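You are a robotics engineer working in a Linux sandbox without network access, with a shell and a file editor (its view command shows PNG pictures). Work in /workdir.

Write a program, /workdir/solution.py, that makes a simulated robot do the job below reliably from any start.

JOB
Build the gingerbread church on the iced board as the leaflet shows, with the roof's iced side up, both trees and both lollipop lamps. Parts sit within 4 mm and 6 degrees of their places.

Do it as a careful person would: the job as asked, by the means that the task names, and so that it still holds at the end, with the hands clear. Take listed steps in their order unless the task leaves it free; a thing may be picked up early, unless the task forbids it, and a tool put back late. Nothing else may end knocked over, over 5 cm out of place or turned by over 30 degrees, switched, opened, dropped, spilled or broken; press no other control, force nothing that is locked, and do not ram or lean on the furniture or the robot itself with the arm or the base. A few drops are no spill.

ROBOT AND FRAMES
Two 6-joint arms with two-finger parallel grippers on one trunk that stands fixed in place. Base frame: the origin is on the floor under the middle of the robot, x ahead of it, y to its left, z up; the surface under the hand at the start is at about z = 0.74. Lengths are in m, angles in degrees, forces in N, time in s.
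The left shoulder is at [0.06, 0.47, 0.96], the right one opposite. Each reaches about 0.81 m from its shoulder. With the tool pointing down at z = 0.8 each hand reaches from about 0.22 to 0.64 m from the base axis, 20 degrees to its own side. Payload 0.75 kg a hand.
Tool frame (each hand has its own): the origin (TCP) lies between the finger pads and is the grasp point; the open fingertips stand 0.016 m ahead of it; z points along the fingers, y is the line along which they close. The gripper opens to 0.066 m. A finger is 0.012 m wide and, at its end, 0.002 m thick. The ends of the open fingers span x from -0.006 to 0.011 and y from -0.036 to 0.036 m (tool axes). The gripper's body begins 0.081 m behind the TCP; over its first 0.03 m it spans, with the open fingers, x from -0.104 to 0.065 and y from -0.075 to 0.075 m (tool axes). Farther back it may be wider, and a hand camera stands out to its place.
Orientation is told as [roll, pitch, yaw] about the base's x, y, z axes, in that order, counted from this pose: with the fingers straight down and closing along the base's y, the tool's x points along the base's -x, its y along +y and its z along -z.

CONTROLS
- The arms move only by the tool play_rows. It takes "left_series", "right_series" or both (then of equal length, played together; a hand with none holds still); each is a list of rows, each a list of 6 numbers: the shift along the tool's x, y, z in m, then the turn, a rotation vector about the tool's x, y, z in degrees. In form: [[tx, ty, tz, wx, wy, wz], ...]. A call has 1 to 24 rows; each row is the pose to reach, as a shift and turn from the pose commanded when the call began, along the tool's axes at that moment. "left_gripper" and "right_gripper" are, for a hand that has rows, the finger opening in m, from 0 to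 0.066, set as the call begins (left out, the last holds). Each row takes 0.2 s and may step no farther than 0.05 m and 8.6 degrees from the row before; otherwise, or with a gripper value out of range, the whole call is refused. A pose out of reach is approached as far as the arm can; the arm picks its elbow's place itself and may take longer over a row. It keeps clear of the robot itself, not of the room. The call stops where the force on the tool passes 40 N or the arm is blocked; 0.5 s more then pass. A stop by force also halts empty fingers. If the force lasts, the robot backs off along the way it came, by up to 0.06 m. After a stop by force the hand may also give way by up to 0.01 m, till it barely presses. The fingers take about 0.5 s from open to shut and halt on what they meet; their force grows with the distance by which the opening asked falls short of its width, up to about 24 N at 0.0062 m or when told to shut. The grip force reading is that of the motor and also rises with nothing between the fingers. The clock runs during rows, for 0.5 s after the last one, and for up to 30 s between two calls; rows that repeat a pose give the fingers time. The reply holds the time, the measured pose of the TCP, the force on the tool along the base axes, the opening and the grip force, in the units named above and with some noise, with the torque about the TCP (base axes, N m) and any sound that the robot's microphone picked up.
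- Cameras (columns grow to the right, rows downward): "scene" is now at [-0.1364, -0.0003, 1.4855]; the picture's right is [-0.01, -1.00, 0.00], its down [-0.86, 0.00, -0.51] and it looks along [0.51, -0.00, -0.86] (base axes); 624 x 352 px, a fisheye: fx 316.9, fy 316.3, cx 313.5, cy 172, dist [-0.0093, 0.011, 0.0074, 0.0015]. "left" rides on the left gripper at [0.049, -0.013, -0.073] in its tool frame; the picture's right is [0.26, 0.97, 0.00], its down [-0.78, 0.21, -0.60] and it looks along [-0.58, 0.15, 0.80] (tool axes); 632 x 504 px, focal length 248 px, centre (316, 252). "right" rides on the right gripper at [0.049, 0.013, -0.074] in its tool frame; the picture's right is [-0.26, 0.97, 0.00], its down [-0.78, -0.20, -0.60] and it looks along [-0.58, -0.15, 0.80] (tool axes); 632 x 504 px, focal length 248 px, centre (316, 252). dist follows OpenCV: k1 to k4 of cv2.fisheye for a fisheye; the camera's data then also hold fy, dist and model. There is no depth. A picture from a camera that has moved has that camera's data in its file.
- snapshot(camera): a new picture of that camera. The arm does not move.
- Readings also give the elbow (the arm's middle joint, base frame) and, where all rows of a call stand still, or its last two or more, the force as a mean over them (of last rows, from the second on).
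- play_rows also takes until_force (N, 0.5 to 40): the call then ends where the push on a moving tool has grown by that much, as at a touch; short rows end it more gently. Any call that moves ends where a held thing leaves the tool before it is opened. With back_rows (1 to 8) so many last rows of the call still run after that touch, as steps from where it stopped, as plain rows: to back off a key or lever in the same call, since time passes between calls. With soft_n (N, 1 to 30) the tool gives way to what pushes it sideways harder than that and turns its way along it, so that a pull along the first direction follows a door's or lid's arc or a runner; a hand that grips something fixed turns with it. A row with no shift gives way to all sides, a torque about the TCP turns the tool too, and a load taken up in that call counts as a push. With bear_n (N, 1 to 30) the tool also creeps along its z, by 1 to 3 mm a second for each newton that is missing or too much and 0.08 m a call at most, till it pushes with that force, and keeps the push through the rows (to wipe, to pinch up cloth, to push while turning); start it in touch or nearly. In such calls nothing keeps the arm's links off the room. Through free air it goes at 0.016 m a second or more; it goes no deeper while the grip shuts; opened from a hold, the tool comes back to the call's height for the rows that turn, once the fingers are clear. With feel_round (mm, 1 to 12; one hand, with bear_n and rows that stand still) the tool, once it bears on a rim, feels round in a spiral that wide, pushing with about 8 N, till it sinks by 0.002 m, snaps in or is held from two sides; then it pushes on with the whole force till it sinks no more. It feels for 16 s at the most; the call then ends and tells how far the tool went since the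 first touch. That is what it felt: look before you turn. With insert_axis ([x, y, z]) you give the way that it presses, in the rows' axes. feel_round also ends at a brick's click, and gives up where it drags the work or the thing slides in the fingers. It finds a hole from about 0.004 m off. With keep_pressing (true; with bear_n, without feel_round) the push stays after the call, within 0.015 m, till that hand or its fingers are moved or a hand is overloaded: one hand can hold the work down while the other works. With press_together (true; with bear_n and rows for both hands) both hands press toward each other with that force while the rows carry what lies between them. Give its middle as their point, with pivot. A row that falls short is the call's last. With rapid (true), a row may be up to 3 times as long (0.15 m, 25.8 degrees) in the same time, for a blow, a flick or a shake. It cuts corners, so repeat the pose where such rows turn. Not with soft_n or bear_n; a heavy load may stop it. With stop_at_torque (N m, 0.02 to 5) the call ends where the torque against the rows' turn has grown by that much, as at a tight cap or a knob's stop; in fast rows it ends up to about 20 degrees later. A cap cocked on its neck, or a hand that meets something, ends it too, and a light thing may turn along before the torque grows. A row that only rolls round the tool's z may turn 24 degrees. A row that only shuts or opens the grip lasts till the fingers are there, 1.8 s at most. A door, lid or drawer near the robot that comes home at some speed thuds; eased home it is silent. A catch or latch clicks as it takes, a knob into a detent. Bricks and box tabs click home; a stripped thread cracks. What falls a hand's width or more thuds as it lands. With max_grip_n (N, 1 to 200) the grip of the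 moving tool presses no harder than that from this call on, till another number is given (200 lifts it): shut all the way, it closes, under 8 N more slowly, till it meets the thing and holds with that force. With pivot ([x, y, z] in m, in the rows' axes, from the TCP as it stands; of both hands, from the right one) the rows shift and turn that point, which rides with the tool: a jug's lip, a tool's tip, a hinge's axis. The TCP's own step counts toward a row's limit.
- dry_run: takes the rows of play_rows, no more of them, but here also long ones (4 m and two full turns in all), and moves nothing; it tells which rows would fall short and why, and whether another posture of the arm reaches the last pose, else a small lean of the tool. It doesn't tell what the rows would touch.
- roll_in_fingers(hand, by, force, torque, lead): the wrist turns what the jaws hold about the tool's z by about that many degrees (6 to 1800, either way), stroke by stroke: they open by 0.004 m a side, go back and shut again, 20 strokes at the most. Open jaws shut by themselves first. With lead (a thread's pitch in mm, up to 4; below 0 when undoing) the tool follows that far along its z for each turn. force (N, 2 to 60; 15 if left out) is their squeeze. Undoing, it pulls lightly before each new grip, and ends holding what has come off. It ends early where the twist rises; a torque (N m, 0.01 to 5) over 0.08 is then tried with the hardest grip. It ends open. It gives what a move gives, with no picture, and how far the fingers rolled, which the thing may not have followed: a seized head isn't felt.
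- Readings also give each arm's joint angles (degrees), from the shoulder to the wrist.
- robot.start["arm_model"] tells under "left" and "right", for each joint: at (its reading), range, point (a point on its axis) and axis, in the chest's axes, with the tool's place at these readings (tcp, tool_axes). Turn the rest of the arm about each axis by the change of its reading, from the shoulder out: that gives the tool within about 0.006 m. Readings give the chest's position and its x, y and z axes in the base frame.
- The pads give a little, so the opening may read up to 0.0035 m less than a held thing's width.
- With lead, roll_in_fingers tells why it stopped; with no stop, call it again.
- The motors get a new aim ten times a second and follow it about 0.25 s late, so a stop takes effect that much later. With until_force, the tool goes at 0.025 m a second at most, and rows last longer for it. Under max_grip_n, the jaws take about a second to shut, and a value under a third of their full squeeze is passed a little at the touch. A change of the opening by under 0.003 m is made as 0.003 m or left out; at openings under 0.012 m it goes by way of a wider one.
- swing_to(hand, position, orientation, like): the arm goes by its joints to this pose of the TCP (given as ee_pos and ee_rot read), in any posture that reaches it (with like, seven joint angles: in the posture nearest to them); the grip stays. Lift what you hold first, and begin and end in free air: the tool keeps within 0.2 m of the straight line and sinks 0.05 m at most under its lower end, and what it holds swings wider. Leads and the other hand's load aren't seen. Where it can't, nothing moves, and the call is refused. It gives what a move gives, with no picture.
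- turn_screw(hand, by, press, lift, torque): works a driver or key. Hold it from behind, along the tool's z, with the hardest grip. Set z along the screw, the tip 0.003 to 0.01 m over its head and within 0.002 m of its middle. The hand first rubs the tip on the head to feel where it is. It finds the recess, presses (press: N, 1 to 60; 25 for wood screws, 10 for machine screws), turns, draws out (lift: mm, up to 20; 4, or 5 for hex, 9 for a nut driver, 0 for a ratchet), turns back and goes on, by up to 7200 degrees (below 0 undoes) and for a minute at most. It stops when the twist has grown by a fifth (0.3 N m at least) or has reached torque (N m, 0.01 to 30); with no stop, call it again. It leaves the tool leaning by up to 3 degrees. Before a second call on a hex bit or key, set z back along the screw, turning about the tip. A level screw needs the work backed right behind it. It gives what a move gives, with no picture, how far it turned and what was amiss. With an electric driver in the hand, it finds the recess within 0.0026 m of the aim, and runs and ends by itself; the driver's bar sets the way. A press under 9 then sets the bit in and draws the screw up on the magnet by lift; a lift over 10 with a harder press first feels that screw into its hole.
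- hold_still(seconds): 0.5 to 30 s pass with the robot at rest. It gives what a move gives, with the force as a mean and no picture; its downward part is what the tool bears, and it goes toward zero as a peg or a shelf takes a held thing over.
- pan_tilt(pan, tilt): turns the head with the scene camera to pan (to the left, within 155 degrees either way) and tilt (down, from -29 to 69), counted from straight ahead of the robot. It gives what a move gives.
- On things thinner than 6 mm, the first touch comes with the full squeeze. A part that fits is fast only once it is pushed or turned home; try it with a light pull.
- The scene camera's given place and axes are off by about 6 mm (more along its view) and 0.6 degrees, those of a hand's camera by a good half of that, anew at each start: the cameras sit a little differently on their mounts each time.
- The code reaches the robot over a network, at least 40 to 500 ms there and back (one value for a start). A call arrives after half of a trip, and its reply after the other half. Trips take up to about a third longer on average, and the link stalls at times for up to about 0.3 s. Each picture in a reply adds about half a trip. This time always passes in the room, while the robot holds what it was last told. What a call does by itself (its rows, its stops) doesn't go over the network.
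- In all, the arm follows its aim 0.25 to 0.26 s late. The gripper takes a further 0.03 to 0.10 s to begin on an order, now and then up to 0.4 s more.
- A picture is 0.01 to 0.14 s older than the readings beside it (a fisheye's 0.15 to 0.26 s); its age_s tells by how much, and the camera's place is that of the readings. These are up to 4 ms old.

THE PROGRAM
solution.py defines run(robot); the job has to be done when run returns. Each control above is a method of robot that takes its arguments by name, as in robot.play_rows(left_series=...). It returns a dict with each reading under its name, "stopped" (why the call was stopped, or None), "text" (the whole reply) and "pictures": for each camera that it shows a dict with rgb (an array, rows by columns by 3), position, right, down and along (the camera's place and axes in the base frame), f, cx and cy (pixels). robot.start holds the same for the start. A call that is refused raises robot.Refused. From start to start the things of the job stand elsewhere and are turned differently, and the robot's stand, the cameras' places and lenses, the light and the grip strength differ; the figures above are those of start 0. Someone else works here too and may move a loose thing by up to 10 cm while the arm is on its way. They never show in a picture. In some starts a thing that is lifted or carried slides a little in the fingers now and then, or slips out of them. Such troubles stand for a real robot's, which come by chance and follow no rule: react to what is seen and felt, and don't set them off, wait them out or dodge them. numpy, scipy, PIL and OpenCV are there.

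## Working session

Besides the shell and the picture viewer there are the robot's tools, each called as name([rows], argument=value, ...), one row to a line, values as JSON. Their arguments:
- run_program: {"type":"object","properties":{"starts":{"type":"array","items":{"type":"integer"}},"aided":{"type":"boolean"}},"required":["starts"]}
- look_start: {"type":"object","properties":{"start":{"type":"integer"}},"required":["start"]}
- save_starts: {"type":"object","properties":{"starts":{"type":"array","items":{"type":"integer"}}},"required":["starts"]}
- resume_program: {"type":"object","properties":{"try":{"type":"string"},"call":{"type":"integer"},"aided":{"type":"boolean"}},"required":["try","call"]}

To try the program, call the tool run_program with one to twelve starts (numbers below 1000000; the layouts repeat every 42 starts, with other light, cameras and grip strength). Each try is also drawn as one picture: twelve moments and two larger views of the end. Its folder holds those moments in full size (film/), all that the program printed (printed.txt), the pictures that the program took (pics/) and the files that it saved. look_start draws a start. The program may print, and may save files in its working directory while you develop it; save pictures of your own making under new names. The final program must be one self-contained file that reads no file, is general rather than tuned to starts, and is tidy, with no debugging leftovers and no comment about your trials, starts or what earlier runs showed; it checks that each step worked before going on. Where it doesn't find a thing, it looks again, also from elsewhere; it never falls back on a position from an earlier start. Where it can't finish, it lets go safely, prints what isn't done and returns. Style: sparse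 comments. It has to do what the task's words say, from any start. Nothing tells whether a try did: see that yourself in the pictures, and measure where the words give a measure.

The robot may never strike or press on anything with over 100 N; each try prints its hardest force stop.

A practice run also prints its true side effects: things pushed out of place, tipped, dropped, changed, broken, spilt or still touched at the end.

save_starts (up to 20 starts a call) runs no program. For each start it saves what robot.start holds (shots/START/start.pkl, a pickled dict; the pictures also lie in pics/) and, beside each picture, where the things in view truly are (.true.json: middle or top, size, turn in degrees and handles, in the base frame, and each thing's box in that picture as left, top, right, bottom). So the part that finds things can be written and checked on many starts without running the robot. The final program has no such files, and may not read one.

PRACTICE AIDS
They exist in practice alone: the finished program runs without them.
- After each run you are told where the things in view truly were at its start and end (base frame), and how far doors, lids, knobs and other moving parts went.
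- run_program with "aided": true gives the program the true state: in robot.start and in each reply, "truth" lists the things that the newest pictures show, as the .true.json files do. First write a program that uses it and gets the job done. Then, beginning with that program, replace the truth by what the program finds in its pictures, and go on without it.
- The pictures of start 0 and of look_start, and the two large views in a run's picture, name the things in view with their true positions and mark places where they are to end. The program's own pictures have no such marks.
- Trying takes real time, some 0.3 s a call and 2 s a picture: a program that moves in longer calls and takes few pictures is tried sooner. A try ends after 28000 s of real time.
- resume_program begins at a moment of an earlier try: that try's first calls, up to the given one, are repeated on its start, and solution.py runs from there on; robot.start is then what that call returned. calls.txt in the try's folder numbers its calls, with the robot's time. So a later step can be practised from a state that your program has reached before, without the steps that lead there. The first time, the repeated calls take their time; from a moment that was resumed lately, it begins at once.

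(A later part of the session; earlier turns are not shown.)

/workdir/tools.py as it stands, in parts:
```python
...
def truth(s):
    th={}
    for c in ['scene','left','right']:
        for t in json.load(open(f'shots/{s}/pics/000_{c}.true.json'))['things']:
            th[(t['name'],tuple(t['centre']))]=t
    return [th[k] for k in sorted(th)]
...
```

```bash
cd /workdir && cat src/c_edges.py src/d_kin.py
```

```text
# ---------------------------------------------------------------- edges in a picture

# Per hue: log(red/green) and log(blue/green), their spreads, and the correlation between them.
CHROMA = np.array([[0.53, -0.42, 0.10, 0.17, -0.6], [-0.40, -0.62, 0.18, 0.17, 0.0], [0.055, -0.095, 0.04, 0.055, -0.7],
                   [0.31, -1.65, 0.08, 0.45, -0.3], [0.42, -0.80, 0.055, 0.13, -0.6], [-0.06, 0.03, 0.03, 0.04, -0.6],
                   [0.21, -0.36, 0.045, 0.09, -0.8], [0.12, -0.16, 0.15, 0.15, 0.0], [1.00, -0.12, 0.30, 0.15, 0.0],
                   [0.00, 0.00, 9.00, 9.00, 0.0]], np.float32)
WOOD_RGB = np.array([172.0, 142, 102.5])


def likeness(rgb, hue):
    """How well colours match a hue, from 0 to 1."""
    L = np.log(rgb + 6)
    c = CHROMA[hue]
    u, v = (L[..., 0] - L[..., 1] - c[..., 0]) / c[..., 2], (L[..., 2] - L[..., 1] - c[..., 1]) / c[..., 3]
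    miss = (u * u - 2 * c[..., 4] * u * v + v * v) / (1 - c[..., 4] ** 2)
    top = np.maximum(np.maximum(rgb[..., 0], rgb[..., 1]), rgb[..., 2])
    like = np.where(hue == BLACK, np.clip((95 - top) / 35, 0, 1), np.clip((top - 18) / 25, 0, 1)) / (1 + (miss / 5) ** 2)
    return np.maximum(like, (hue == RED) * likeness(rgb, WHITE)) if np.any(hue == RED) else like


class Picture:
    """A colour-balanced pinhole picture; a fisheye's is straightened."""

    def __init__(self, data, gains):
        rgb = data['rgb'].astype(np.float32) * gains.astype(np.float32)
        self.f, self.centre = data['f'], np.array([data['cx'], data['cy']]) - 0.5
        if data.get('model') == 'fisheye':
            lens = np.array([[self.f, 0, self.centre[0]], [0, data['fy'], self.centre[1]], [0, 0, 1]])
            self.f, self.centre = 380.0, np.array([480.0, 240.0])
            flat = np.array([[self.f, 0, self.centre[0]], [0, self.f, self.centre[1]], [0, 0, 1]])
            maps = cv2.fisheye.initUndistortRectifyMap(lens, np.array(data['dist']), np.eye(3), flat, (960, 480), cv2.CV_32F)
            rgb = cv2.remap(rgb, *maps, cv2.INTER_LINEAR)
        self.rgb = cv2.GaussianBlur(rgb, (0, 0), 0.7)
        self.size = np.array(self.rgb.shape[1::-1])
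        self.maps = {}

    def balance(self, camera):
        """The gains that give the table top its usual colour."""
        top = np.stack(np.meshgrid(np.arange(0.3, 0.65, 0.006), np.arange(-0.45, 0.55, 0.006), [TABLE]), -1)
        pixels = self.pixels(camera, top.reshape(-1, 3))
        L = np.log(self.colours(pixels[:, None])[self.shows(pixels), 0] + 6)
        L, wood = L[L.max(1) > 4.4], np.log(WOOD_RGB + 6)
        found = wood
        for radius in (0.2, 0.12, 0.08, 0.06):
            off = L - found
            near = np.hypot(1.5 * (off[:, 0] - off[:, 1]), off[:, 2] - off[:, 1]) < radius
            if near.sum() < 200:
                return np.ones(3)
            found = np.median(L[near] - L[near, 1:2], axis=0) + np.median(L[near, 1])
        return WOOD_RGB / (np.exp(found) - 6)

    def pixels(self, camera, X):
        Y = apply(inv(camera), X)
        return Y[..., :2] / np.maximum(Y[..., 2:], 1e-3) * self.f + self.centre

    def rays(self, camera, pixels):
        return unit(np.insert((pixels - self.centre) / self.f, 2, 1, axis=-1)) @ camera[:3, :3].T

    def shows(self, pixels, border=5):
        return ((pixels > border) & (pixels < self.size - border)).all(-1)

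    def colours(self, pixels):
        return cv2.remap(self.rgb, pixels.astype(np.float32), None, cv2.INTER_LINEAR, borderMode=cv2.BORDER_REPLICATE)

    def hue_map(self, hue, blur=0):
        if (hue, blur) not in self.maps:
            self.maps[hue, blur] = (cv2.GaussianBlur(self.hue_map(hue), (0, 0), blur) if blur else
                                    likeness(self.rgb, hue).astype(np.float32))
        return self.maps[hue, blur]

    def hue_at(self, pixels, hues, blur):
        """Likeness to the hues (one per column) at the pixels."""
        result = np.zeros(pixels.shape[:2], np.float32)
        for hue in set(hues.tolist()):
            at = np.ascontiguousarray(pixels[:, hues == hue], np.float32)
            result[:, hues == hue] = cv2.remap(self.hue_map(hue, blur), at, None, cv2.INTER_LINEAR)
        return result

    def sweep(self, camera, points, hues, T, spans, steps, blur):
        """Slides and turns coloured points over a level grid (x, y, yaw) around the pose T; returns the best fit."""
        x, y, yaws = (np.arange(-(span // step), span // step + 1) * step for span, step in zip(spans, steps))
        slides = np.stack(np.meshgrid(x, y, [0]), -1).reshape(-1, 3) * MM
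        best = -1, T
        for yaw in yaws:
            turned = pose((turn('z', yaw) @ T)[:3, :3], T[:3, 3])
            scores = self.hue_at(self.pixels(camera, apply(turned, points) + slides[:, None]), hues, blur).mean(1)
            if scores.max() > best[0]:
                best = scores.max(), moved(turned, slides[scores.argmax()])
        return best


class Outline:
    """The edge samples of one placed shape that a camera should see, with the hues expected beside them."""

    def __init__(self, shape, T, picture, camera, scenery):
        eye, R = apply(inv(T), camera[:3, 3]), T[:3, :3]
        sight = unit(shape.points - eye)
        f1, f2 = dot(shape.n1, sight), dot(shape.n2, sight)
        sharp = shape.kind == SHARP
        crease = sharp & (np.maximum(f1, f2) < -0.02)
        k = np.nonzero(np.where(sharp, np.minimum(f1, f2) < 0, np.abs(f1) < 0.131))[0]
        sight, sharp, crease, bulge = sight[k], sharp[k, None], crease[k], unit(shape.n1[k] + shape.n2[k])
        across = np.where(sharp, np.cross(shape.along[k], sight), bulge - sight * f1[k, None])
        facing = norm(across) > 0.2
        across = unit(across) * np.where(dot(across, bulge) < 0, -1, 1)[:, None]
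        X = apply(T, shape.points[k] + shape.bevel[k, None] * np.where(crease[:, None], bulge, across))
        across = across @ R.T
        pixels = picture.pixels(camera, X)
        normal = across @ camera[:3, :2]
        scale = picture.f / np.maximum((X - camera[:3, 3]) @ camera[:3, 2], 1e-3) / norm(normal)
        normal = unit(normal)
        ok = np.nonzero(facing & picture.shows(pixels))[0]
        cell = np.c_[pixels[ok] / 2.5, normal[ok] * 1.2].round().astype(int) @ [1, 300, 90000, 450000]
        ok = ok[np.unique(cell, return_index=True)[1]]
        self.in_view = len(ok)
        offsets = np.array([0, -2.2, 2.2, -4, 4])[:, None, None]
        depth, solid = scenery.cast(picture.rays(camera, pixels[ok] + offsets * normal[ok]).reshape(-1, 3))
        depth, hues = depth.reshape(5, -1) - norm(X[ok] - camera[:3, 3]), scenery.hue[solid].reshape(5, -1)
        owner = scenery.owner[solid].reshape(5, -1)
        hidden = (depth < -1.5 * MM) & (owner != scenery.owner_of(shape, T))
        clear = (depth[0] > -1.5 * MM) & ~hidden[:3].any(0) & ~(hidden & (hues == BLACK)).any(0)
        clear &= ~crease[ok] | (hues[1] == hues[2])
        ok = ok[clear]
        self.index, self.X, self.across, self.scale = k[ok], X[ok], across[ok], scale[ok]
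        self.pixels, self.normal, self.crease = pixels[ok], normal[ok], crease[ok]
        self.hue = shape.hue[self.index]
        self.behind = np.where(self.crease, self.hue, hues[2, clear])
        self.jacobian = np.c_[np.cross(self.X, self.across), self.across] * self.scale[:, None]

    def search(self, picture, span):
        """Finds colour steps along each normal: their offsets in pixels and how well they fit."""
        steps = np.arange(-span - 2, span + 3)
        C = picture.colours(self.pixels[:, None] + steps[:, None] * self.normal[:, None])
        slope = norm(C[:, 2:] - C[:, :-2])
        before, peak, after = slope[:, :-2], slope[:, 1:-1], slope[:, 2:]
        self.offsets = steps[2:-2] + np.clip(0.5 * (before - after) / np.minimum(before - 2 * peak + after, -1e-6), -0.5, 0.5)
        contrast = np.maximum(peak - 4, 0) / (norm(C[:, 2:-2]) + 30)
        like = likeness(C, self.hue[:, None])
        inside, outside = like[:, :-4], like[:, 4:]
        distinct = (self.behind != self.hue)[:, None]
        fit = np.where(distinct, (0.03 + inside) * (1.05 - outside), 0.5 * (0.03 + inside) * (0.1 + outside))
        lit = 1.02 - likeness(C, BLACK) * (self.behind != BLACK)[:, None]
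        fit *= lit[:, 4:]
        self.scores = ((peak > before) & (peak >= after)) * contrast / (contrast + 0.06) * fit

    def match(self, predicted, sigma):
        """Soft assignment: the offset each sample should move by, and its weight."""
        W = self.scores * np.exp(-0.5 * ((self.offsets - predicted[:, None]) / np.reshape(sigma, (-1, 1))) ** 2)
        total = W.sum(1) + 1e-9
        return (W * self.offsets).sum(1) / total, total / (total + 0.12)

    def quality(self):
        """How much of the outline was found, from 0 to 1."""
        return np.average(self.weight, weights=np.where(self.behind == self.hue, 0.25, 1))


# ---------------------------------------------------------------- arm kinematics

SHOULDER = {'left': np.array([0.06, 0.47, 0.96]), 'right': np.array([0.06, -0.47, 0.96])}
READING_SIGN = {'left': np.array([-1, 1, 1, -1, 1, -1]), 'right': np.ones(6)}
LOWEST, HIGHEST = np.array([-150, -95, 20, -168, 12, -168]) * DEG, np.array([150, 66, 172, 168, 121, 168]) * DEG
UPPER_ARM, BEND, FOREARM, WRIST = np.hypot(0.05955, 0.3), np.arctan2(0.05955, 0.3), 0.3, 0.1997
DOWN = np.diag([-1.0, 1, -1, 1])


def links(side, q):
    """The frame of each joint; the last one is the tool."""
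    a = q / DEG
    waist = moved(turn('z', a[0]), SHOULDER[side])
    shoulder = waist @ turn('y', a[1])
    elbow = shoulder @ shift(59.55, 0, 300) @ turn('y', a[2])
    roll = elbow @ shift(z=FOREARM / MM) @ turn('z', a[3])
    wrist = roll @ turn('y', a[4])
    return waist, shoulder, elbow, roll, wrist, wrist @ turn('z', a[5]) @ shift(z=WRIST / MM)


def forward(side, q):
    return links(side, q)[-1]


def joint_twists(side, q):
    return np.array([adjoint(T)[:, k] for T, k in zip(links(side, q), (2, 1, 1, 2, 1, 2))]).T


def inverse(side, T):
    """Joint angles for tool poses (any leading shape), and the margin in degrees to the nearest limit."""
    w = T[..., :3, 3] - WRIST * T[..., :3, 2] - SHOULDER[side]
    waist = np.arctan2(w[..., 1], w[..., 0])
    cosine = (dot(w, w) - UPPER_ARM ** 2 - FOREARM ** 2) / (2 * UPPER_ARM * FOREARM)
    fold = np.arccos(np.clip(cosine, -1, 1))
    slope = np.arctan2(norm(w[..., :2]), w[..., 2]) - np.arctan2(FOREARM * np.sin(fold), UPPER_ARM + FOREARM * np.cos(fold))
    c, s, cp, sp = np.cos(waist), np.sin(waist), np.cos(slope + fold), np.sin(slope + fold)
    M = np.stack([c * cp, s * cp, -sp, -s, c, 0 * c, c * sp, s * sp, cp], -1).reshape(c.shape + (3, 3)) @ T[..., :3, :3]
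    q = np.stack([waist, slope - BEND, fold + BEND, np.arctan2(M[..., 1, 2], M[..., 0, 2]),
                  np.arccos(np.clip(M[..., 2, 2], -1, 1)), np.arctan2(M[..., 2, 1], -M[..., 2, 0])], -1)
    return q, np.minimum(q - LOWEST, HIGHEST - q).min(-1) / DEG - 100 * np.maximum(cosine - 1, 0)


def read_tool(reply, side):
    roll, pitch, yaw = reply[side + '_ee_rot']
    return moved(turn('z', yaw) @ turn('y', pitch) @ turn('x', roll) @ DOWN, reply[side + '_ee_pos'])


def read_camera(data):
    u, _, v = np.linalg.svd(np.array([data['right'], data['down'], data['along']]).T)
    return pose(u @ v, data['position'])
```

```bash
cd /workdir && cat src/e_world.py src/f_hand.py
```

```text
# ---------------------------------------------------------------- the estimate of where everything is

def spread(degrees, mm):
    return np.r_[np.ones(3) * degrees * DEG, np.ones(3) * mm * MM]


def level(degrees, mm, tilt=0.05, height=0.1):
    """The spread of a thing that rests on a level top."""
    return spread((tilt, tilt, degrees), (mm, mm, height))


class Body:
    """Something with a pose relative to its parent, and six places in the world's covariance."""

    def __init__(self, world, kind, parent, local, sigma, shape=None):
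        self.kind, self.parent, self.local, self.shape = kind, parent, local, shape or SHAPES.get(kind)
        self.slot = slice(6 * len(world.bodies), 6 * len(world.bodies) + 6)
        self.known, self.fit, self.seen = True, 0.0, 0
        world.bodies.append(self)
        world.P = np.pad(world.P, (0, 6))
        world.loosen(self, sigma)

    @property
    def pose(self):
        return self.parent.pose @ self.local if self.parent else self.local

    @property
    def middle(self):
        return apply(self.pose, self.shape.middle)

    def twists(self):
        return adjoint(self.pose)

    def nudged(self, local, step):
        return local @ expm(step)


class Joints(Body):
    """The tool pose as read, corrected by an offset per joint (kept in `local`)."""

    def __init__(self, world, side):
        super().__init__(world, 'joints', None, np.zeros(6), np.array([0.7, 0.7, 0.7, 2.5, 2.5, 2.5]) * DEG)
        self.side, self.q = side, np.zeros(6)

    @property
    def pose(self):
        return forward(self.side, self.q + self.local)

    def twists(self):
        return joint_twists(self.side, self.q + self.local)

    def nudged(self, local, step):
        return local + step


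class World:
    """A Kalman filter over all poses, updated by fitting the shapes' edges to pictures."""

    MODEL_ERROR, FAIR = spread(0.08, 0.12), 0.35

    def __init__(self):
        self.bodies, self.hands, self.P = [], [], np.zeros((0, 0))

    def loosen(self, body, sigma, frame=None):
        """Adds a spread, given in the body's own axes or in those of the pose `frame`."""
        A = np.diag(sigma) if frame is None else adjoint(inv(body.pose) @ frame) * sigma
        self.P[body.slot, body.slot] += A @ A.T

    def save(self):
        return self.P.copy(), [(b.parent, b.local, b.known) for b in self.bodies]

    def load(self, saved):
        self.P = saved[0].copy()
        for b, state in zip(self.bodies, saved[1]):
            b.parent, b.local, b.known = state

    def attach(self, body, parent, T, sigma, frame=None):
        """Forgets what was known of the body and puts it at the pose T."""
        body.parent, body.local, body.known = parent, inv(parent.pose) @ T if parent else T, True
        self.P[body.slot], self.P[:, body.slot] = 0, 0
        self.loosen(body, sigma, frame)

    def fade(self, body, keep, sigma):
        body.local = expm(keep * logm(body.local))
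        self.P[body.slot] *= keep
        self.P[:, body.slot] *= keep
        self.loosen(body, sigma * np.sqrt(1 - keep ** 2))

    def jacobian(self, body):
        J = np.zeros((6, len(self.P)))
        while body:
            J[:, body.slot], body = body.twists(), body.parent
        return J

    def covariance(self, body, seen_from):
        """Of the body's pose relative to another body, in its own axes."""
        J = adjoint(inv(body.pose)) @ (self.jacobian(body) - self.jacobian(seen_from))
        return J @ self.P @ J.T

    def placed(self, without=()):
        return [(b.shape, b.pose) for b in self.bodies if b.shape and b.known and b not in without]

    def scenery(self, eye):
        robot = [(s, T) for hand in self.hands for s, T in hand.placed() if s is not PALM_SHAPE or apart(T, eye)[0] > 120]
        return Scenery(self.placed() + robot, eye[:3, 3])

    def outlines(self, picture, camera, bodies, span):
        eye = camera.pose
        scenery = self.scenery(eye)
        found = {b: Outline(b.shape, b.pose, picture, eye, scenery) for b in bodies}
        found = {b: o for b, o in found.items() if len(o.hue) >= 10}
        for o in found.values() if span else ():
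            o.search(picture, span)
        return found

    def doubt(self, body, camera, outline):
        """How far, in pixels, the outline may lie from where it is expected."""
        J = outline.jacobian @ (self.jacobian(body) - self.jacobian(camera))
        return np.percentile(np.sqrt(np.abs(dot(J @ self.P, J))), 90)

    def absorb(self, picture, camera, bodies):
        """Updates by the sure bodies together, then by the others one by one, leaving out those that don't fit."""
        for b in self.bodies:
            b.fit, b.seen = 0.0, 0
        waiting = [b for b in bodies if b.known]
        while waiting:
            found = self.outlines(picture, camera, waiting, 0)
            doubts = {b: self.doubt(b, camera, o) for b, o in found.items()}
            group, guess, saved = [b for b in found if doubts[b] < 3.5], None, self.save()
            if found and not group:
                group = [max(found, key=lambda b: np.sum(found[b].behind != found[b].hue) / doubts[b])]
                guess = self.coarse_step(picture, camera, group[0])
            waiting = [b for b in found if b not in group]
            while group:
                self.update(picture, camera, group, guess=guess)
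                if all(b.fit > self.FAIR for b in group):
                    break
                self.load(saved)
                group = [b for b in group if b.fit > self.FAIR]

    def update(self, picture, camera, bodies, spans=(7, 3), guess=None):
        """Fits the bodies' edges; `guess` is a first step for the whole state. Returns the outlines used."""
        before = [b.local for b in self.bodies]
        step, P, found = np.zeros(len(self.P)) if guess is None else guess, self.P, {}
        for span in spans:
            self.restore(before, step)
            found = self.outlines(picture, camera, bodies, span)
            if not found:
                break
            G = np.concatenate([self.jacobian(b) - self.jacobian(camera) for b in found])
            prior, start = G @ self.P @ G.T, (G @ step).reshape(-1, 6)
            blocks = [slice(6 * k, 6 * k + 6) for k in range(len(found))]
            widths = []
            for (b, o), k in zip(found.items(), blocks):
                A = adjoint(moved(EYE, b.middle)) * self.MODEL_ERROR
                prior[k, k] += A @ A.T
                widths.append(np.clip(1.5 * np.sqrt(dot(o.jacobian @ prior[k, k], o.jacobian)), 0.9, span / 2))
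            twist = start
            for relax in (1, 1, 0.7, 0.5, 0.35, 0.2, 0) if span > 3 else (1, 0.5, 0, 0):
                H, g = np.zeros_like(prior), np.zeros(len(prior))
                for (b, o), k, width, t, t0 in zip(found.items(), blocks, widths, twist, start):
                    sigma = 0.9 + relax * (width - 0.9)
                    target, o.weight = o.match(o.jacobian @ (t - t0), sigma)
                    weighted = o.jacobian.T * (o.weight * np.where(o.crease, 0.3, 1) / sigma ** 2)
                    H[k, k], g[k] = weighted @ o.jacobian, weighted @ (target + o.jacobian @ t0)
                gain = np.linalg.solve(np.eye(len(g)) + H @ prior, np.c_[g, H])
                twist = (prior @ gain[:, 0]).reshape(-1, 6)
            PG = self.P @ G.T
            step, P = PG @ gain[:, 0], self.P - PG @ gain[:, 1:] @ PG.T
        self.restore(before, step)
        self.P = (P + P.T) / 2
        for b in bodies:
            b.fit, b.seen = (found[b].quality(), len(found[b].hue)) if b in found else (0.0, 0)
        return found

    def restore(self, locals_, step):
        for b, local in zip(self.bodies, locals_):
            b.local = b.nudged(local, step[b.slot])

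    def coarse_step(self, picture, camera, body):
        """Draws poses from the body's spread, homes in on those whose outline has its hue inside only."""
        eye, T, rng = camera.pose, body.pose, np.random.default_rng(0)
        o = Outline(body.shape, T, picture, eye, self.scenery(eye))
        k = np.nonzero(o.behind != o.hue)[0]
        if len(k) < 10:
            return None
        k = rng.permutation(k)[:220]
        C = self.covariance(body, camera) + 1e-12 * np.eye(6)
        root, X = np.linalg.cholesky(C), apply(inv(T), o.X[k])
        best = np.zeros((1, 6))
        for scale, blur, count in ((1.2, 2.5, 1500), (0.4, 2.5, 600), (0.25, 1.5, 600), (0.12, 1.5, 400), (0.06, 1, 300)):
            z = np.r_[best, best[rng.integers(len(best), size=count)] + scale * rng.standard_normal((count, 6))]
            d = z @ root.T
            pixels = picture.pixels(inv(T) @ eye, X + np.cross(d[:, None, :3], X) + d[:, None, 3:])
            out = (1 + 0.6 * blur) * o.normal[k]
            score = picture.hue_at(pixels - out, o.hue[k], blur) - picture.hue_at(pixels + out, o.hue[k], blur)
            best = z[np.argsort(0.002 * dot(z, z) - score.mean(1))[:12]]
        J = adjoint(inv(T)) @ (self.jacobian(body) - self.jacobian(camera))
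        return self.P @ J.T @ np.linalg.solve(C, root @ best[0])


# ---------------------------------------------------------------- one arm

class Hand:
    """An arm with its calibration, its friction model and the pose last commanded."""

    RESIDUAL = spread(0.06, 0.35)
    WIDE = 66

    def __init__(self, world, side, reply):
        self.world, self.side = world, side
        self.joints = Joints(world, side)
        self.tool = Body(world, 'tool', self.joints, EYE, self.RESIDUAL)
        self.mount = inv(read_tool(reply, side)) @ read_camera(reply['pictures'][side])
        self.camera = Body(world, 'camera', self.tool, self.mount, spread(0.5, (3, 3, 5)))
        self.joints.q = self.command = inverse(side, read_tool(reply, side))[0]
        self.held, self.opening, self.asked, self.gains = None, self.WIDE, self.WIDE, None
        # Per joint: sag and drag (the command's lead over the joint is sag +- drag), and their covariance.
        self.lead = np.array([[0, -0.9, -0.3, 0, -0.15, 0], [0.2, 0.55, 0.35, 0.05, 0.05, 0.2]]).T * DEG
        self.lead_P = np.tile(np.diag([0.35, 0.08]) ** 2, (6, 1, 1)) * DEG ** 2
        world.hands.append(self)

    @property
    def q(self):
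        return self.joints.q + self.joints.local

    def read(self, tool):
        travel = apart(forward(self.side, self.joints.q), tool)
        self.joints.q = inverse(self.side, tool)[0]
        self.world.fade(self.tool, np.exp(-(travel[0] / 150 + travel[1] / 40)), self.RESIDUAL)

    def solve(self, T):
        return inverse(self.side, T @ inv(self.tool.local))

    def placed(self):
        frames = links(self.side, self.q)
        return [(UPPER_ARM_SHAPE, frames[1]), (FOREARM_SHAPE, frames[2])] + gripper(self.tool.pose, self.opening)

    def skin(self, q, opening=None, loaded=True):
        frames = links(self.side, q)
        parts = [(UPPER_ARM_SHAPE.skin[3:], frames[1]), (FOREARM_SHAPE.skin, frames[2]),
                 (gripper_skin(round(opening or self.opening)), frames[5] @ self.tool.local)]
        if self.held and loaded:
            parts.append((self.held.shape.skin, frames[5] @ self.tool.local @ self.held.local))
        return np.concatenate([placed_skin(*p) for p in parts])

    def learn(self, direction, travel):
        """Updates the friction model of the joints that have just slid to a stop."""
        self.lead_P[:, 0, 0] += (0.003 * norm(travel)) ** 2 + (0.015 * DEG) ** 2
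        for j in np.nonzero(direction * travel > 0.25 * DEG)[0]:
            h, P = np.array([1, direction[j]]), self.lead_P[j]
            gain = P @ h / (h @ P @ h + (0.15 * DEG) ** 2)
            self.lead[j] += gain * np.clip(self.command[j] - self.joints.q[j] - h @ self.lead[j], -0.6 * DEG, 0.6 * DEG)
            P -= np.outer(gain, h @ P)


def eased(count):
    """Progress from 0 to 1 in steps of at most 1 / count, slower at both ends."""
    steps = np.r_[0.3, 0.65, np.ones(max(0, int(np.ceil(count - 2.05)))), 0.65, 0.3, 0.15] if count > 1 else np.array([0.6, 0.4])
    return np.cumsum(steps) / steps.sum()


def between(A, B, t):
    return pose(A[:3, :3] @ expm(t * logm(inv(A) @ B))[:3, :3], A[:3, 3] + t * (B[:3, 3] - A[:3, 3]))


class Motion:
    """Plays joint paths as rows and keeps the readings."""

    def __init__(self, robot):
        self.robot, self.world, self.reply = robot, World(), robot.start
        self.hands = [Hand(self.world, side, robot.start) for side in SIDES]

    def other(self, hand):
        return self.hands[hand is self.hands[0]]

    def note(self, reply):
        self.reply = reply
        for hand in self.hands:
            hand.read(read_tool(reply, hand.side))
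            hand.opening = reply[hand.side + '_opening'] / MM

    def anchor(self, hand, q):
        """An absolute move, after which the commanded pose is known."""
        T = forward(hand.side, q)
        angles = Rotation.from_matrix((T @ DOWN)[:3, :3]).as_euler('xyz', degrees=True)
        self.note(self.robot.swing_to(hand=hand.side, position=T[:3, 3].tolist(), orientation=angles.tolist()))
        hand.command = q

    def play(self, hand, commands, opening=None, **options):
        """Returns whether all rows were played."""
        if opening is not None:
            hand.asked, options[hand.side + '_gripper'] = opening, float(opening * MM)
        for k in range(0, len(commands), 24):
            chunk, origin = commands[k:k + 24], inv(forward(hand.side, hand.command))
            twists = [logm(origin @ forward(hand.side, q)) for q in chunk]
            rows = [np.r_[t[3:], t[:3] / DEG].tolist() for t in twists]
            self.note(self.robot.play_rows(**{hand.side + '_series': rows}, **options))
            if self.reply['stopped'] or 'out of reach' in self.reply['text']:
                hand.command = hand.joints.q
                return False
            hand.command = chunk[-1]
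        return True

    def follow(self, hand, path, hold=1, **options):
        """Plays true joint angles, leading each joint by its sag and by its drag the way it is going."""
        path = np.array([hand.q, *path]) - hand.joints.local
        direction, directions, turning = np.zeros(6), [], path[0].copy()
        for k in range(1, len(path)):
            ahead = path[min(k + 1, len(path) - 1)] - path[k - 1]
            new = np.where(np.abs(ahead) > 0.02 * DEG, np.sign(ahead), direction)
            turning, direction = np.where(new != direction, path[k - 1], turning), new
            directions.append(direction)
        commands = list(path[1:] + hand.lead[:, 0] + np.array(directions) * hand.lead[:, 1])
        if not self.play(hand, commands + commands[-1:] * hold, **options):
            return False
        hand.learn(direction, hand.joints.q - turning)
        return True

    def joint_path(self, hand, corners, pace):
        path = []
        for a, b in zip([hand.q] + corners, corners):
            poses = [forward(hand.side, a + t * (b - a)) for t in np.linspace(0, 1, 7)]
            mm, degrees = 6 * np.max([apart(A, B) for A, B in zip(poses, poses[1:])], axis=0)
            path += [a + t * (b - a) for t in eased(max(mm / pace, max(degrees, np.abs(b - a).max() / DEG) / 7))]
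        return path

    def line_path(self, hand, A, B, pace):
        mm, degrees = apart(A, B)
        path, margin = hand.solve(np.array([between(A, B, t) for t in eased(max(mm / pace, degrees / 4))]))
        if margin.min() < -5 or np.abs(np.diff([hand.q, *path], axis=0)).max() > 25 * DEG:
            raise Failed('a straight move is out of reach')
        return list(path)

    def line(self, hand, T, pace=12, **options):
        return self.follow(hand, self.line_path(hand, hand.tool.pose, T, pace), **options)

    def grip(self, hand, opening, rows=2, **options):
        self.play(hand, [hand.command] * rows, opening, **options)
```

```bash
cd /workdir && cat src/g_routes.py src/h_sight.py
```

```text
# ---------------------------------------------------------------- getting about

PLATFORM = Shape().box((500, 1400, 130), BLACK, shift(-45, 0, 705), step=900).done()
TABLE_TOP = Shape().box((1000, 1800, 60), WOOD, shift(600, 0, 680), step=900).done()
LEAFLET = Shape().box((60, 520, 340), WHITE, shift(110, -220, -8) @ turn('y', 15) @ shift(30), step=900).done()
UNSEEN = Shape().box((400, 1400, 90), WOOD, shift(400, 0, 740), step=900).done()


class Routes(Motion):
    """Moves through free air around everything that is known."""

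    def __init__(self, robot):
        super().__init__(robot)
        self.rng = np.random.default_rng(0)
        self.leaflet_anchor, self.surveyed = None, False

    def home(self, hand):
        return inverse(hand.side, shift(370, 450 if hand.side == 'left' else -450, 1070) @ DOWN)[0]

    def obstacles(self, without=(), arms=(), extra=()):
        placed = self.world.placed(without) + [(PLATFORM, EYE), (TABLE_TOP, EYE), *extra]
        placed += [s for hand in arms for s in hand.placed()]
        if self.leaflet_anchor is not None:
            placed.append((LEAFLET, self.leaflet_anchor))
        return Obstacles(placed + ([] if self.surveyed else [(UNSEEN, EYE)]))

    def route(self, hand, goal, margin):
        """Corners of a joint-space path; it may come as close as its two ends are only near them."""
        obstacles = self.obstacles([hand.held], [self.other(hand)])
        ends = [hand.q, goal]
        end_poses = [forward(hand.side, q) for q in ends]
        end_room = [obstacles.clearance(hand.skin(q), reach=margin) for q in ends]
        if end_room[1] < 0:
            return None

        def free(q):
            T = forward(hand.side, q)
            need = min(margin, *(room - 1.5 + 0.12 * max(sum(apart(T, E)) - 15, 0) for E, room in zip(end_poses, end_room)))
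            return obstacles.clearance(hand.skin(q), reach=margin) >= need - 0.01

        @functools.cache
        def passable(i, j):
            a, b = nodes[i], nodes[j]
            count = int(np.abs(b - a) @ [0.55, 0.55, 0.4, 0.25, 0.25, 0.12] / (16 * MM)) + 2
            return all(free(a + t * (b - a)) for t in self.rng.permutation(np.arange(1, count + 1) / count))

        vias = [moved(T @ shift(z=-back), [0, 0, up * MM] + inward * MM * unit(SHOULDER[hand.side] - T[:3, 3]))
                for T in end_poses for back, up, inward in ((0, 45, 0), (45, 0, 0), (30, 110, 30), (0, 200, 70), (110, 30, 30))]
        qs, margins = inverse(hand.side, np.array(vias))
        nodes = ends + list(qs[margins > 0]) + [self.home(hand)]
        for _ in range(3):
            Q = np.array(nodes) * [1, 1, 1, 0.5, 0.6, 0.35]
            lengths = norm(Q[:, None] - Q) + 0.12
            while True:
                before = shortest_path(lengths, indices=0, return_predecessors=True)[1]
                chain = [1]
                while before[chain[0]] >= 0:
                    chain.insert(0, int(before[chain[0]]))
                bad = next((edge for edge in zip(chain, chain[1:]) if not passable(*edge)), None)
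                if not bad:
                    break
                lengths[bad] = lengths[bad[::-1]] = 0
            if len(chain) > 1:
                return [nodes[k] for k in chain[1:]]
            mixes = [nodes[a] + (nodes[b] - nodes[a]) * self.rng.random(6) - [0, 0.3, 0, 0, 0, 0] * self.rng.random(6)
                     for a, b in self.rng.integers(len(nodes), size=(24, 2))]
            nodes += [q for q in np.clip(mixes, LOWEST, HIGHEST) if free(q)][:8]
        return None

    def go(self, hand, goal, clear_the_way=True, opening=None):
        """Moves to true joint angles, sending the other arm home if it is in the way."""
        other = self.other(hand)
        corners = self.route(hand, goal, 22)
        if corners is None and clear_the_way and not other.held:
            self.park(other)
            corners = self.route(hand, goal, 22)
        corners = corners or self.route(hand, goal, 10)
        if corners is None:
            raise Failed('no free way for the %s arm' % hand.side)
        if not self.follow(hand, self.joint_path(hand, corners, 30 if hand.held else 42), opening=opening):
            raise Failed('the %s arm was stopped on its way' % hand.side)

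    def park(self, hand):
        if np.abs(hand.q - self.home(hand)).max() > 4 * DEG:
            self.go(hand, self.home(hand), clear_the_way=False)


# ---------------------------------------------------------------- finding things

RACKS = {
    'left tray': [(kind, shift(x, y)) for kind, x, ys in (('nave wall', 0, (0, 66)), ('gable', 0, (134, 200)),
                                                          ('roof panel', -170, (134, 200))) for y in ys]
                 + [('candy cane', shift(-170, 66, 13))],
    'right tray': [(tier + kind, shift(x, -y)) for kind, x in ((' tower wall', 0), (' tree half', -115))
                   for tier, y in zip(('lower', 'lower', 'upper', 'upper'), RACK_PITCH)]
                  + [('cross', shift(-230, -185, 12) @ turn('z', 90))],
}
LOOSE = ('cap', 'spire', 'lollipop', 'lollipop')
RESTS = {'cap': [EYE, turn('x', 180)], 'spire': [EYE, turn('y', 99)], 'lollipop': [turn('y', 83), EYE], 'candy cane': [EYE]}
PLATE_RESTS = [turn('x', 90), turn('x', -90), EYE]
TELLTALE = {'spire': WAFFLE, 'lollipop': YELLOW, 'cross': YELLOW, 'candy cane': RED, 'lower tree half': GREEN,
            'upper tree half': GREEN}


def template(items):
    return (np.concatenate([apply(T, SHAPES[kind].core[:24]) for kind, T in items]),
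            np.concatenate([SHAPES[kind].core_hue[:24] for kind, _ in items]))


def board_template():
    icing = np.stack(np.meshgrid(np.linspace(-124, 124, 13), np.linspace(-92, 92, 10), [0]), -1).reshape(-1, 3) * MM
    beads = SHAPES['board'].balls[1::2, :3]
    icing = icing[norm(icing[:, None] - beads).min(1) > 13 * MM]
    return np.r_[icing, beads], np.r_[np.full(len(icing), BLUE), np.full(len(beads), WHITE)]


class Sight(Routes):
    """Takes pictures, picks viewpoints and searches for things."""

    def __init__(self, robot):
        super().__init__(robot)
        world = self.world
        self.head = Body(world, 'camera', None, EYE, spread(0, 0))
        self.board, *self.trays = (Body(world, kind, None, EYE, spread(0, 0)) for kind in ('board', *RACKS))
        self.parts = [Body(world, kind, tray, T, spread((0.5, 0.2, 5 if kind == 'cross' else 0.4), (0.7, 0.3, 0.3)))
                      for tray in self.trays for kind, T in RACKS[tray.kind]]
        self.parts += [Body(world, kind, None, EYE, spread(0, 0)) for kind in LOOSE]
        self.things = [self.board, *self.trays, *self.parts]
        for b in self.things:
            b.known = False
        self.gains = {}

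    def picture(self, name, camera):
        data = self.robot.snapshot(camera=name)['pictures'][name]
        if name != 'scene':
            hand = self.hands[SIDES.index(name)]
            hand.read(read_camera(data) @ inv(hand.mount))
        elif name not in self.gains:
            self.world.attach(camera, None, read_camera(data), spread(0.6, (5, 5, 9)))
        if name not in self.gains:
            self.gains[name] = Picture(data, np.ones(3)).balance(camera.pose)
        return Picture(data, self.gains[name])

    def look(self, hand, within=380):
        picture, eye = self.picture(hand.side, hand.camera), hand.camera.pose[:3, 3]
        self.world.absorb(picture, hand.camera, [b for b in self.things if norm(b.middle - eye) < within * MM])
        return picture

    def find_big(self, picture, body):
        """Searches the head camera's picture for the board or a tray with what stands in its racks."""
        if body is self.board:
            points, T, spans = board_template(), shift(450, 50, 748), (250, 400, 180)
        else:
            racked = [(b.kind, b.local) for b in self.parts if b.parent is body]
            points, T, spans = template(racked), shift(500, 300 if body is self.trays[0] else -100, 748), (220, 330, 36)
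        for steps, blur in (((12, 12, 9), 3), ((4, 4, 3), 1.5), ((1.5, 1.5, 1), 1)):
            score, T = picture.sweep(self.head.pose, *points, T, spans, steps, blur)
            spans = 1.5 * np.array(steps)
        if body is self.board:
            score, T = max((picture.sweep(self.head.pose, *points, T @ turn('z', a), (8, 8, 3), (2, 2, 1), 1) for a in (0, 180)),
                           key=lambda found: found[0])
        if score < 0.25:
            return False
        self.world.attach(body, None, T, level(2.5, 14))
        for b in self.parts:
            b.known |= b.parent is body
        return True

    def hunt(self, body, picture, camera):
        """Tries resting poses at each unexplained patch of the body's colour. Returns whether one fitted."""
        world, shape, eye = self.world, body.shape, camera.pose
        hue, body.known = TELLTALE.get(body.kind, BROWN), False
        count, labels, stats, _ = cv2.connectedComponentsWithStats((picture.hue_map(hue, 1) > 0.6).astype(np.uint8))
        scenery, guesses = world.scenery(eye), []
        for k in 1 + np.argsort(-stats[1:, 4])[:30]:
            if stats[k, 4] < 12:
                break
            rays = picture.rays(eye, self.rng.permutation(np.argwhere(labels == k)[:, ::-1])[:300])
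            rays = rays[np.isin(scenery.hue[scenery.cast(rays)[1]], (ANY, WOOD, BLUE, WHITE))]
            if len(rays) < max(10, min(stats[k, 4], 300) / 4) or rays[:, 2].mean() > -0.2:
                continue
            for rest in RESTS.get(body.kind, PLATE_RESTS):
                anchor = apply(rest, shape.core[shape.core_hue == hue].mean(0))
                height = TABLE + 5 * MM + anchor[2] - apply(rest, shape.corners)[:, 2].min()
                spot = eye[:3, 3] + rays.mean(0) * (height - eye[2, 3]) / rays[:, 2].mean()
                if 0.15 < spot[0] < 0.75 and abs(spot[1]) < 0.85:
                    points, step = apply(rest, shape.core) - anchor, 1 + shape.radius / MM / 20
                    score, T = picture.sweep(eye, points, shape.core_hue, moved(EYE, spot), (4 * step, 4 * step, 180), (step, step, 4), 1)
                    guesses.append((score, T @ moved(rest, -anchor)))
        saved, best = world.save(), (0, None, 0)
        others = [b for b in self.parts if b.known]
        for score, T in sorted(guesses, key=lambda guess: -guess[0])[:4]:
            world.attach(body, None, T, spread(5, (4, 4, 4)), moved(EYE, apply(T, shape.middle)))
            world.update(picture, camera, [body], guess=world.coarse_step(picture, camera, body))
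            evidence, core = (body.fit - 0.55) * body.seen, apply(body.pose, shape.core)
            if score > 0.45 and body.fit > 0.62 and evidence > max(best[0], 5):
                if all(np.mean(b.shape.distance(apply(inv(b.pose), core)) < MM) < 0.1 for b in others):
                    best = evidence, world.save(), body.fit
            world.load(saved)
        if best[1]:
            body.fit = best[2]
            world.load(best[1])
        return body.known

    def viewpoints(self, hand, focus, distances, count, extra=(), elevations=(15, 30, 45, 60, 75)):
        """Free postures whose camera has the focus in front of the open fingers."""
        eye = hand.camera.local[:3, 3]
        poses = np.array([moved(turn('z', azimuth + self.rng.uniform(0, 15)) @ turn('y', elevation - 90) @ DOWN @ turn('z', roll) @
                                shift(z=-distance) @ turn('y', 16) @ moved(EYE, -eye), focus)
                          for azimuth, elevation, roll, distance in
                          itertools.product(range(0, 360, 15), elevations, (0, -50, 50, 180), distances)])
        qs, margins = hand.solve(poses)
        obstacles, found = self.obstacles(arms=[self.other(hand)], extra=extra), []
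        for q in self.rng.permutation(qs[margins > 5])[:6 * count]:
            if len(found) < count and obstacles.clearance(hand.skin(q, Hand.WIDE), reach=30) > 28:
                found.append(q)
        return found

    def best_view(self, hand, picture, bodies, error, candidates):
        """The posture whose picture of the bodies would leave the least variance in `error` (rows over the state)."""
        world, present, ranked = self.world, hand.joints.q, []
        G = np.concatenate([world.jacobian(b) for b in bodies])
        prior, cross = G @ world.P @ G.T, error @ world.P @ G.T
        for k, b in enumerate(bodies):
            A = adjoint(moved(EYE, b.middle)) * world.MODEL_ERROR
            prior[6 * k:6 * k + 6, 6 * k:6 * k + 6] += A @ A.T
        for q in candidates:
            hand.joints.q = q - hand.joints.local
            found = world.outlines(picture, hand.camera, bodies, 0)
            wobble = np.tile(adjoint(hand.camera.pose) * spread(0.15, 0.6), (len(bodies), 1))
            H = np.zeros_like(prior)
            for b, o in found.items():
                k = slice(6 * bodies.index(b), 6 * bodies.index(b) + 6)
                H[k, k] = (o.jacobian.T * np.where(o.behind == o.hue, 0.02, 0.15)) @ o.jacobian
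            gain = np.linalg.solve(np.eye(len(H)) + H @ (prior + wobble @ wobble.T), H)
            left = np.trace(error @ world.P @ error.T - cross @ gain @ cross.T)
            ranked.append(np.sqrt(max(left, 0)) * (1 + 0.05 * norm(hand.joints.q - present)))
        hand.joints.q = present
        return [candidates[k] for k in np.argsort(ranked)]
```

```bash
cd /workdir && ls; ls runs; cat tools.py; ls start0/pics; python3 -c "
from tools import *
for t in truth(0): print({k:v for k,v in t.items() if k not in ('box',)})
" | cut -c1-260
```

```text
an.py
build.py
cal.py
carve.py
dev.py
errfit.py
exp.py
explore_lib.py
geo.py
geo_set.py
pics
r2.py
r3.py
r4.py
rect.py
runs
sfm.py
shots
solution.py
src
start0
t1.py
t2.py
tmp
tools.py
002_start1
005_start40
006_start35
007_start35
008_start35
009_start3
010_start3
011_start4
012_start7
013_start7
014_start35
015_start35
016_start35
017_start35
018_start35
import json,pickle,numpy as np,cv2
def truth(s):
    th={}
    for c in ['scene','left','right']:
        for t in json.load(open(f'shots/{s}/pics/000_{c}.true.json'))['things']:
            th[(t['name'],tuple(t['centre']))]=t
    return [th[k] for k in sorted(th)]
def start(s): return pickle.load(open(f'shots/{s}/start.pkl','rb'))
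def save(name,rgb): cv2.imwrite(name,np.ascontiguousarray(rgb[...,::-1]))
def grid(ims,n):
    h=max(i.shape[0] for i in ims);w=max(i.shape[1] for i in ims)
    rows=(len(ims)+n-1)//n
    o=np.zeros((rows*h,n*w,3),np.uint8)
    for k,i in enumerate(ims):
        o[k//n*h:k//n*h+i.shape[0],k%n*w:k%n*w+i.shape[1]]=i
    return o
def label(im,t):
    im=np.ascontiguousarray(im).copy();cv2.putText(im,str(t),(5,20),0,0.6,(0,0,0),3);cv2.putText(im,str(t),(5,20),0,0.6,(255,255,0),1);return im
def load(f): return cv2.imread(f)[...,::-1]
def sheet(files,out,n=3,rot=True,scale=1):
    ims=[]
    for f in files:
        im=load(f)
        if rot and 'scene' not in f: im=im[::-1,::-1]
        if scale!=1: im=cv2.resize(np.ascontiguousarray(im),None,fx=scale,fy=scale,interpolation=cv2.INTER_CUBIC)
        ims.append(label(im,f.split('/')[-1]))
    save(out,grid(ims,n))
def log(run): return pickle.load(open(f'runs/{run}/log.pkl','rb'))
def snaps(run): return [(e[1],e[2],e[3]['pictures'][e[1]],e[3]) for e in log(run) if e[0]=='snap']
def show(S,ids,out,n=3,scale=1):
    save(out,grid([label(cv2.resize(np.ascontiguousarray(S[i][2]['rgb'][::-1,::-1]),None,fx=scale,fy=scale,interpolation=cv2.INTER_CUBIC),f'{i} {S[i][1]}') for i in ids],n))
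000_left.json
000_left.png
000_right.json
000_right.png
000_scene.json
000_scene.png
{'name': 'cookie tree half', 'centre': [0.479, -0.178, 0.779], 'size': [0.052, 0.006, 0.062], 'yaw': 2.0, 'tilt': 0, 'foot_top_z': [0.748, 0.81]}
{'name': 'cookie tree half', 'centre': [0.481, -0.244, 0.779], 'size': [0.052, 0.006, 0.062], 'yaw': 2.0, 'tilt': 0, 'foot_top_z': [0.748, 0.81]}
{'name': 'cookie tree half', 'centre': [0.483, -0.312, 0.785], 'size': [0.052, 0.006, 0.074], 'yaw': 2.0, 'tilt': 0, 'foot_top_z': [0.748, 0.822]}
{'name': 'cookie tree half', 'centre': [0.486, -0.378, 0.785], 'size': [0.052, 0.006, 0.074], 'yaw': 2.0, 'tilt': 0, 'foot_top_z': [0.748, 0.822]}
{'name': 'gingerbread gable', 'centre': [0.56, 0.364, 0.804], 'size': [0.126, 0.006, 0.112], 'yaw': 0.0, 'tilt': 0, 'foot_top_z': [0.748, 0.86]}
{'name': 'gingerbread gable', 'centre': [0.56, 0.43, 0.804], 'size': [0.126, 0.006, 0.112], 'yaw': 0.0, 'tilt': 0, 'foot_top_z': [0.748, 0.86]}
{'name': 'iced cake board', 'centre': [0.511, 0.036, 0.751], 'size': [0.28, 0.215, 0.023], 'yaw': -91.0, 'tilt': 0, 'foot_top_z': [0.74, 0.763]}
{'name': 'lollipop', 'centre': [0.306, 0.5, 0.746], 'size': [0.018, 0.018, 0.069], 'yaw': 135.0, 'tilt': 83, 'foot_top_z': [0.731, 0.762]}
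{'name': 'nave wall', 'centre': [0.56, 0.23, 0.781], 'size': [0.14, 0.006, 0.066], 'yaw': 0.0, 'tilt': 0, 'foot_top_z': [0.748, 0.814]}
{'name': 'nave wall', 'centre': [0.56, 0.296, 0.781], 'size': [0.14, 0.006, 0.066], 'yaw': 0.0, 'tilt': 0, 'foot_top_z': [0.748, 0.814]}
{'name': 'roof panel', 'centre': [0.39, 0.364, 0.785], 'size': [0.146, 0.006, 0.074], 'yaw': 0.0, 'tilt': 0, 'foot_top_z': [0.748, 0.822]}
{'name': 'roof panel', 'centre': [0.39, 0.43, 0.785], 'size': [0.146, 0.006, 0.074], 'yaw': 0.0, 'tilt': 0, 'foot_top_z': [0.748, 0.822]}
{'name': 'tower wall', 'centre': [0.594, -0.174, 0.81], 'size': [0.068, 0.006, 0.125], 'yaw': 2.0, 'tilt': 0, 'foot_top_z': [0.748, 0.873]}
{'name': 'tower wall', 'centre': [0.596, -0.24, 0.81], 'size': [0.068, 0.006, 0.125], 'yaw': 2.0, 'tilt': 0, 'foot_top_z': [0.748, 0.873]}
{'name': 'tower wall', 'centre': [0.598, -0.308, 0.81], 'size': [0.068, 0.006, 0.125], 'yaw': 2.0, 'tilt': 0, 'foot_top_z': [0.748, 0.873]}
{'name': 'tower wall', 'centre': [0.6, -0.374, 0.81], 'size': [0.068, 0.006, 0.125], 'yaw': 2.0, 'tilt': 0, 'foot_top_z': [0.748, 0.873]}
```

View /workdir/start0/pics/000_scene.png

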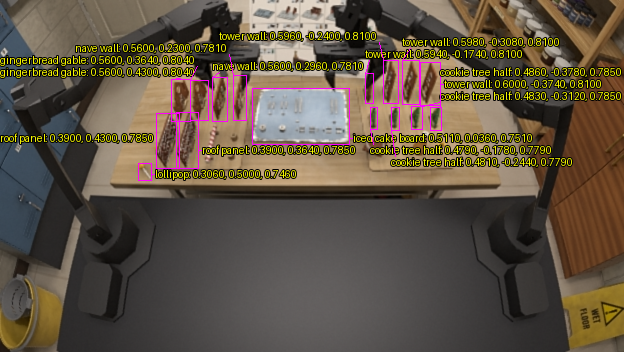

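```bash
cd /workdir && ls pics tmp | head -100; cat exp.py | head -80; python3 -c "
from tools import *
for t in truth(35): print({k:v for k,v in t.items() if k not in ('box',)})
" | cut -c1-200
```

```text
pics:

tmp:
V.npy
a.png
b.png
c.png
col.pkl
g0.png
g1.png
g10.png
g11.png
g12.png
g13.png
g14.png
g15.png
g16.png
g17.png
g18.png
g19.png
g2.png
g20.png
g21.png
g22.png
g23.png
g24.png
g25.png
g26.png
g27.png
g28.png
g29.png
g3.png
g30.png
g31.png
g32.png
g33.png
g34.png
g35.png
g36.png
g37.png
g38.png
g39.png
g4.png
g40.png
g41.png
g42.png
g43.png
g44.png
g5.png
g6.png
g7.png
g8.png
g9.png
geo.pkl
grip.pkl
sfm_006_start35.pkl
import pickle
def run(robot):
    M=Motion(robot);L,R=M.hands
    M.anchor(R,inverse('right',shift(330,-300,1050)@DOWN)[0])
    q=inverse('left',shift(400,140,950)@turn('y',-15)@DOWN)[0]
    M.anchor(L,q);out=[]
    c0=q.copy();w=np.r_[0,0,0,0,0,DEG]
    for j,amp,step in ((4,0,1),(1,1.5,.15),(2,1.2,.12),(4,.8,.08),(0,.6,.06)):
        n=round(amp/step)
        for k in (list(range(1,n+1))+list(range(n-1,-n-1,-1))+list(range(-n+1,1))) or [0]*15:
            c=c0.copy();c[j]+=k*step*DEG;M.play(L,[c+1.5*w,c-1.5*w,c+1.5*w,c]);out.append((j,c,L.joints.q,M.reply['left_joint angles'],M.reply['left_ft_force'],M.reply['left_elbow']))
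    pickle.dump(out,open('log.pkl','wb'))
{'name': 'cookie tree half', 'centre': [0.365, -0.257, 0.785], 'size': [0.052, 0.006, 0.074], 'yaw': -1.0, 'tilt': 0, 'foot_top_z': [0.748, 0.822]}
{'name': 'cookie tree half', 'centre': [0.366, -0.191, 0.785], 'size': [0.052, 0.006, 0.074], 'yaw': -1.0, 'tilt': 0, 'foot_top_z': [0.748, 0.822]}
{'name': 'cookie tree half', 'centre': [0.366, -0.123, 0.779], 'size': [0.052, 0.006, 0.062], 'yaw': -1.0, 'tilt': 0, 'foot_top_z': [0.748, 0.81]}
{'name': 'cookie tree half', 'centre': [0.367, -0.057, 0.779], 'size': [0.052, 0.006, 0.062], 'yaw': -1.0, 'tilt': 0, 'foot_top_z': [0.748, 0.81]}
{'name': 'gingerbread gable', 'centre': [0.46, 0.464, 0.804], 'size': [0.126, 0.006, 0.112], 'yaw': 0.0, 'tilt': 0, 'foot_top_z': [0.748, 0.86]}
{'name': 'gingerbread gable', 'centre': [0.46, 0.53, 0.804], 'size': [0.126, 0.006, 0.112], 'yaw': 0.0, 'tilt': 0, 'foot_top_z': [0.748, 0.86]}
{'name': 'iced cake board', 'centre': [0.409, 0.14, 0.751], 'size': [0.28, 0.215, 0.023], 'yaw': -90.0, 'tilt': 0, 'foot_top_z': [0.74, 0.763]}
{'name': 'lollipop', 'centre': [0.25, 0.33, 0.782], 'size': [0.018, 0.018, 0.069], 'yaw': -90.0, 'tilt': 0, 'foot_top_z': [0.748, 0.817]}
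{'name': 'nave wall', 'centre': [0.46, 0.33, 0.781], 'size': [0.14, 0.006, 0.066], 'yaw': 0.0, 'tilt': 0, 'foot_top_z': [0.748, 0.814]}
{'name': 'nave wall', 'centre': [0.46, 0.396, 0.781], 'size': [0.14, 0.006, 0.066], 'yaw': 0.0, 'tilt': 0, 'foot_top_z': [0.748, 0.814]}
{'name': 'roof panel', 'centre': [0.29, 0.464, 0.785], 'size': [0.146, 0.006, 0.074], 'yaw': 0.0, 'tilt': 0, 'foot_top_z': [0.748, 0.822]}
{'name': 'roof panel', 'centre': [0.29, 0.53, 0.785], 'size': [0.146, 0.006, 0.074], 'yaw': 0.0, 'tilt': 0, 'foot_top_z': [0.748, 0.822]}
{'name': 'tower wall', 'centre': [0.48, -0.258, 0.81], 'size': [0.068, 0.006, 0.125], 'yaw': -1.0, 'tilt': 0, 'foot_top_z': [0.748, 0.873]}
{'name': 'tower wall', 'centre': [0.481, -0.192, 0.81], 'size': [0.068, 0.006, 0.125], 'yaw': -1.0, 'tilt': 0, 'foot_top_z': [0.748, 0.873]}
{'name': 'tower wall', 'centre': [0.481, -0.124, 0.81], 'size': [0.068, 0.006, 0.125], 'yaw': -1.0, 'tilt': 0, 'foot_top_z': [0.748, 0.873]}
{'name': 'tower wall', 'centre': [0.482, -0.058, 0.81], 'size': [0.068, 0.006, 0.125], 'yaw': -1.0, 'tilt': 0, 'foot_top_z': [0.748, 0.873]}
```

```bash
cd /workdir && ls runs/00[2-7]*/ runs/006_start35/pics | head -150; cat t2.py | head -60
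```

```text
runs/002_start1/:
pics

runs/005_start40/:
calls.txt
film
film.png
pics
printed.txt
solution.py

runs/006_start35/:
calls.txt
film
film.png
log.pkl
pics
printed.txt
solution.py

runs/006_start35/pics:
000_left.json
000_left.png
000_right.json
000_right.png
000_scene.json
000_scene.png
005_left.json
005_left.png
010_left.json
010_left.png
014_left.json
014_left.png
019_left.json
019_left.png
024_left.json
024_left.png
029_left.json
029_left.png
034_left.json
034_left.png
039_left.json
039_left.png
044_left.json
044_left.png
048_left.json
048_left.png
053_left.json
053_left.png
058_left.json
058_left.png
063_left.json
063_left.png
068_left.json
068_left.png
072_left.json
072_left.png
079_left.json
079_left.png
084_left.json
084_left.png
089_left.json
089_left.png
093_left.json
093_left.png
098_left.json
098_left.png
103_left.json
103_left.png
108_left.json
108_left.png
112_left.json
112_left.png
117_left.json
117_left.png
122_left.json
122_left.png
126_left.json
126_left.png
131_left.json
131_left.png
135_left.json
135_left.png
140_left.json
140_left.png
144_left.json
144_left.png
149_left.json
149_left.png
156_right.json
156_right.png
161_right.json
161_right.png
165_right.json
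165_right.png
169_right.json
169_right.png
174_right.json
174_right.png
178_right.json
178_right.png
183_right.json
183_right.png
187_right.json
187_right.png
191_right.json
191_right.png
196_right.json
196_right.png
200_right.json
200_right.png
205_right.json
205_right.png
209_right.json
209_right.png
214_right.json
214_right.png
219_right.json
219_right.png
221_left.json
221_left.png
224_right.json
224_right.png
226_left.json
226_left.png
228_right.json
228_right.png
230_left.json
230_left.png
232_right.json
232_right.png
234_left.json
234_left.png

runs/007_start35/:
calls.txt
film
film.png
pics
printed.txt
solution.py
from dev import *
D=pickle.load(open(sorted(glob.glob('runs/*/log.pkl'))[-1],'rb'))
C=np.array([d[1] for d in D])/DEG;Q=np.array([d[2] for d in D])/DEG;ims=[]
for j in (0,1,2,3,4,5):
    im=np.full((200,1600,3),255,np.uint8);s=60 if j in(1,2) else 100
    for g in np.arange(-3,3,.2): cv2.line(im,(0,int(100-g*s)),(1600,int(100-g*s)),(230,230,230))
    for Y,col in ((C[:,j]-C[-1,j],(0,0,255)),(Q[:,j]-np.median(Q[:,j]),(255,0,0))):
        P=np.c_[np.arange(len(Y))*1590/len(Y),100-Y*s].astype(np.int32);cv2.polylines(im,[P],False,col,1)
        for p in P: cv2.circle(im,tuple(map(int,p)),2,col,-1)
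    ims.append(label(im,f'j{j+1}'))
save('tmp/a.png',grid(ims,1))
```

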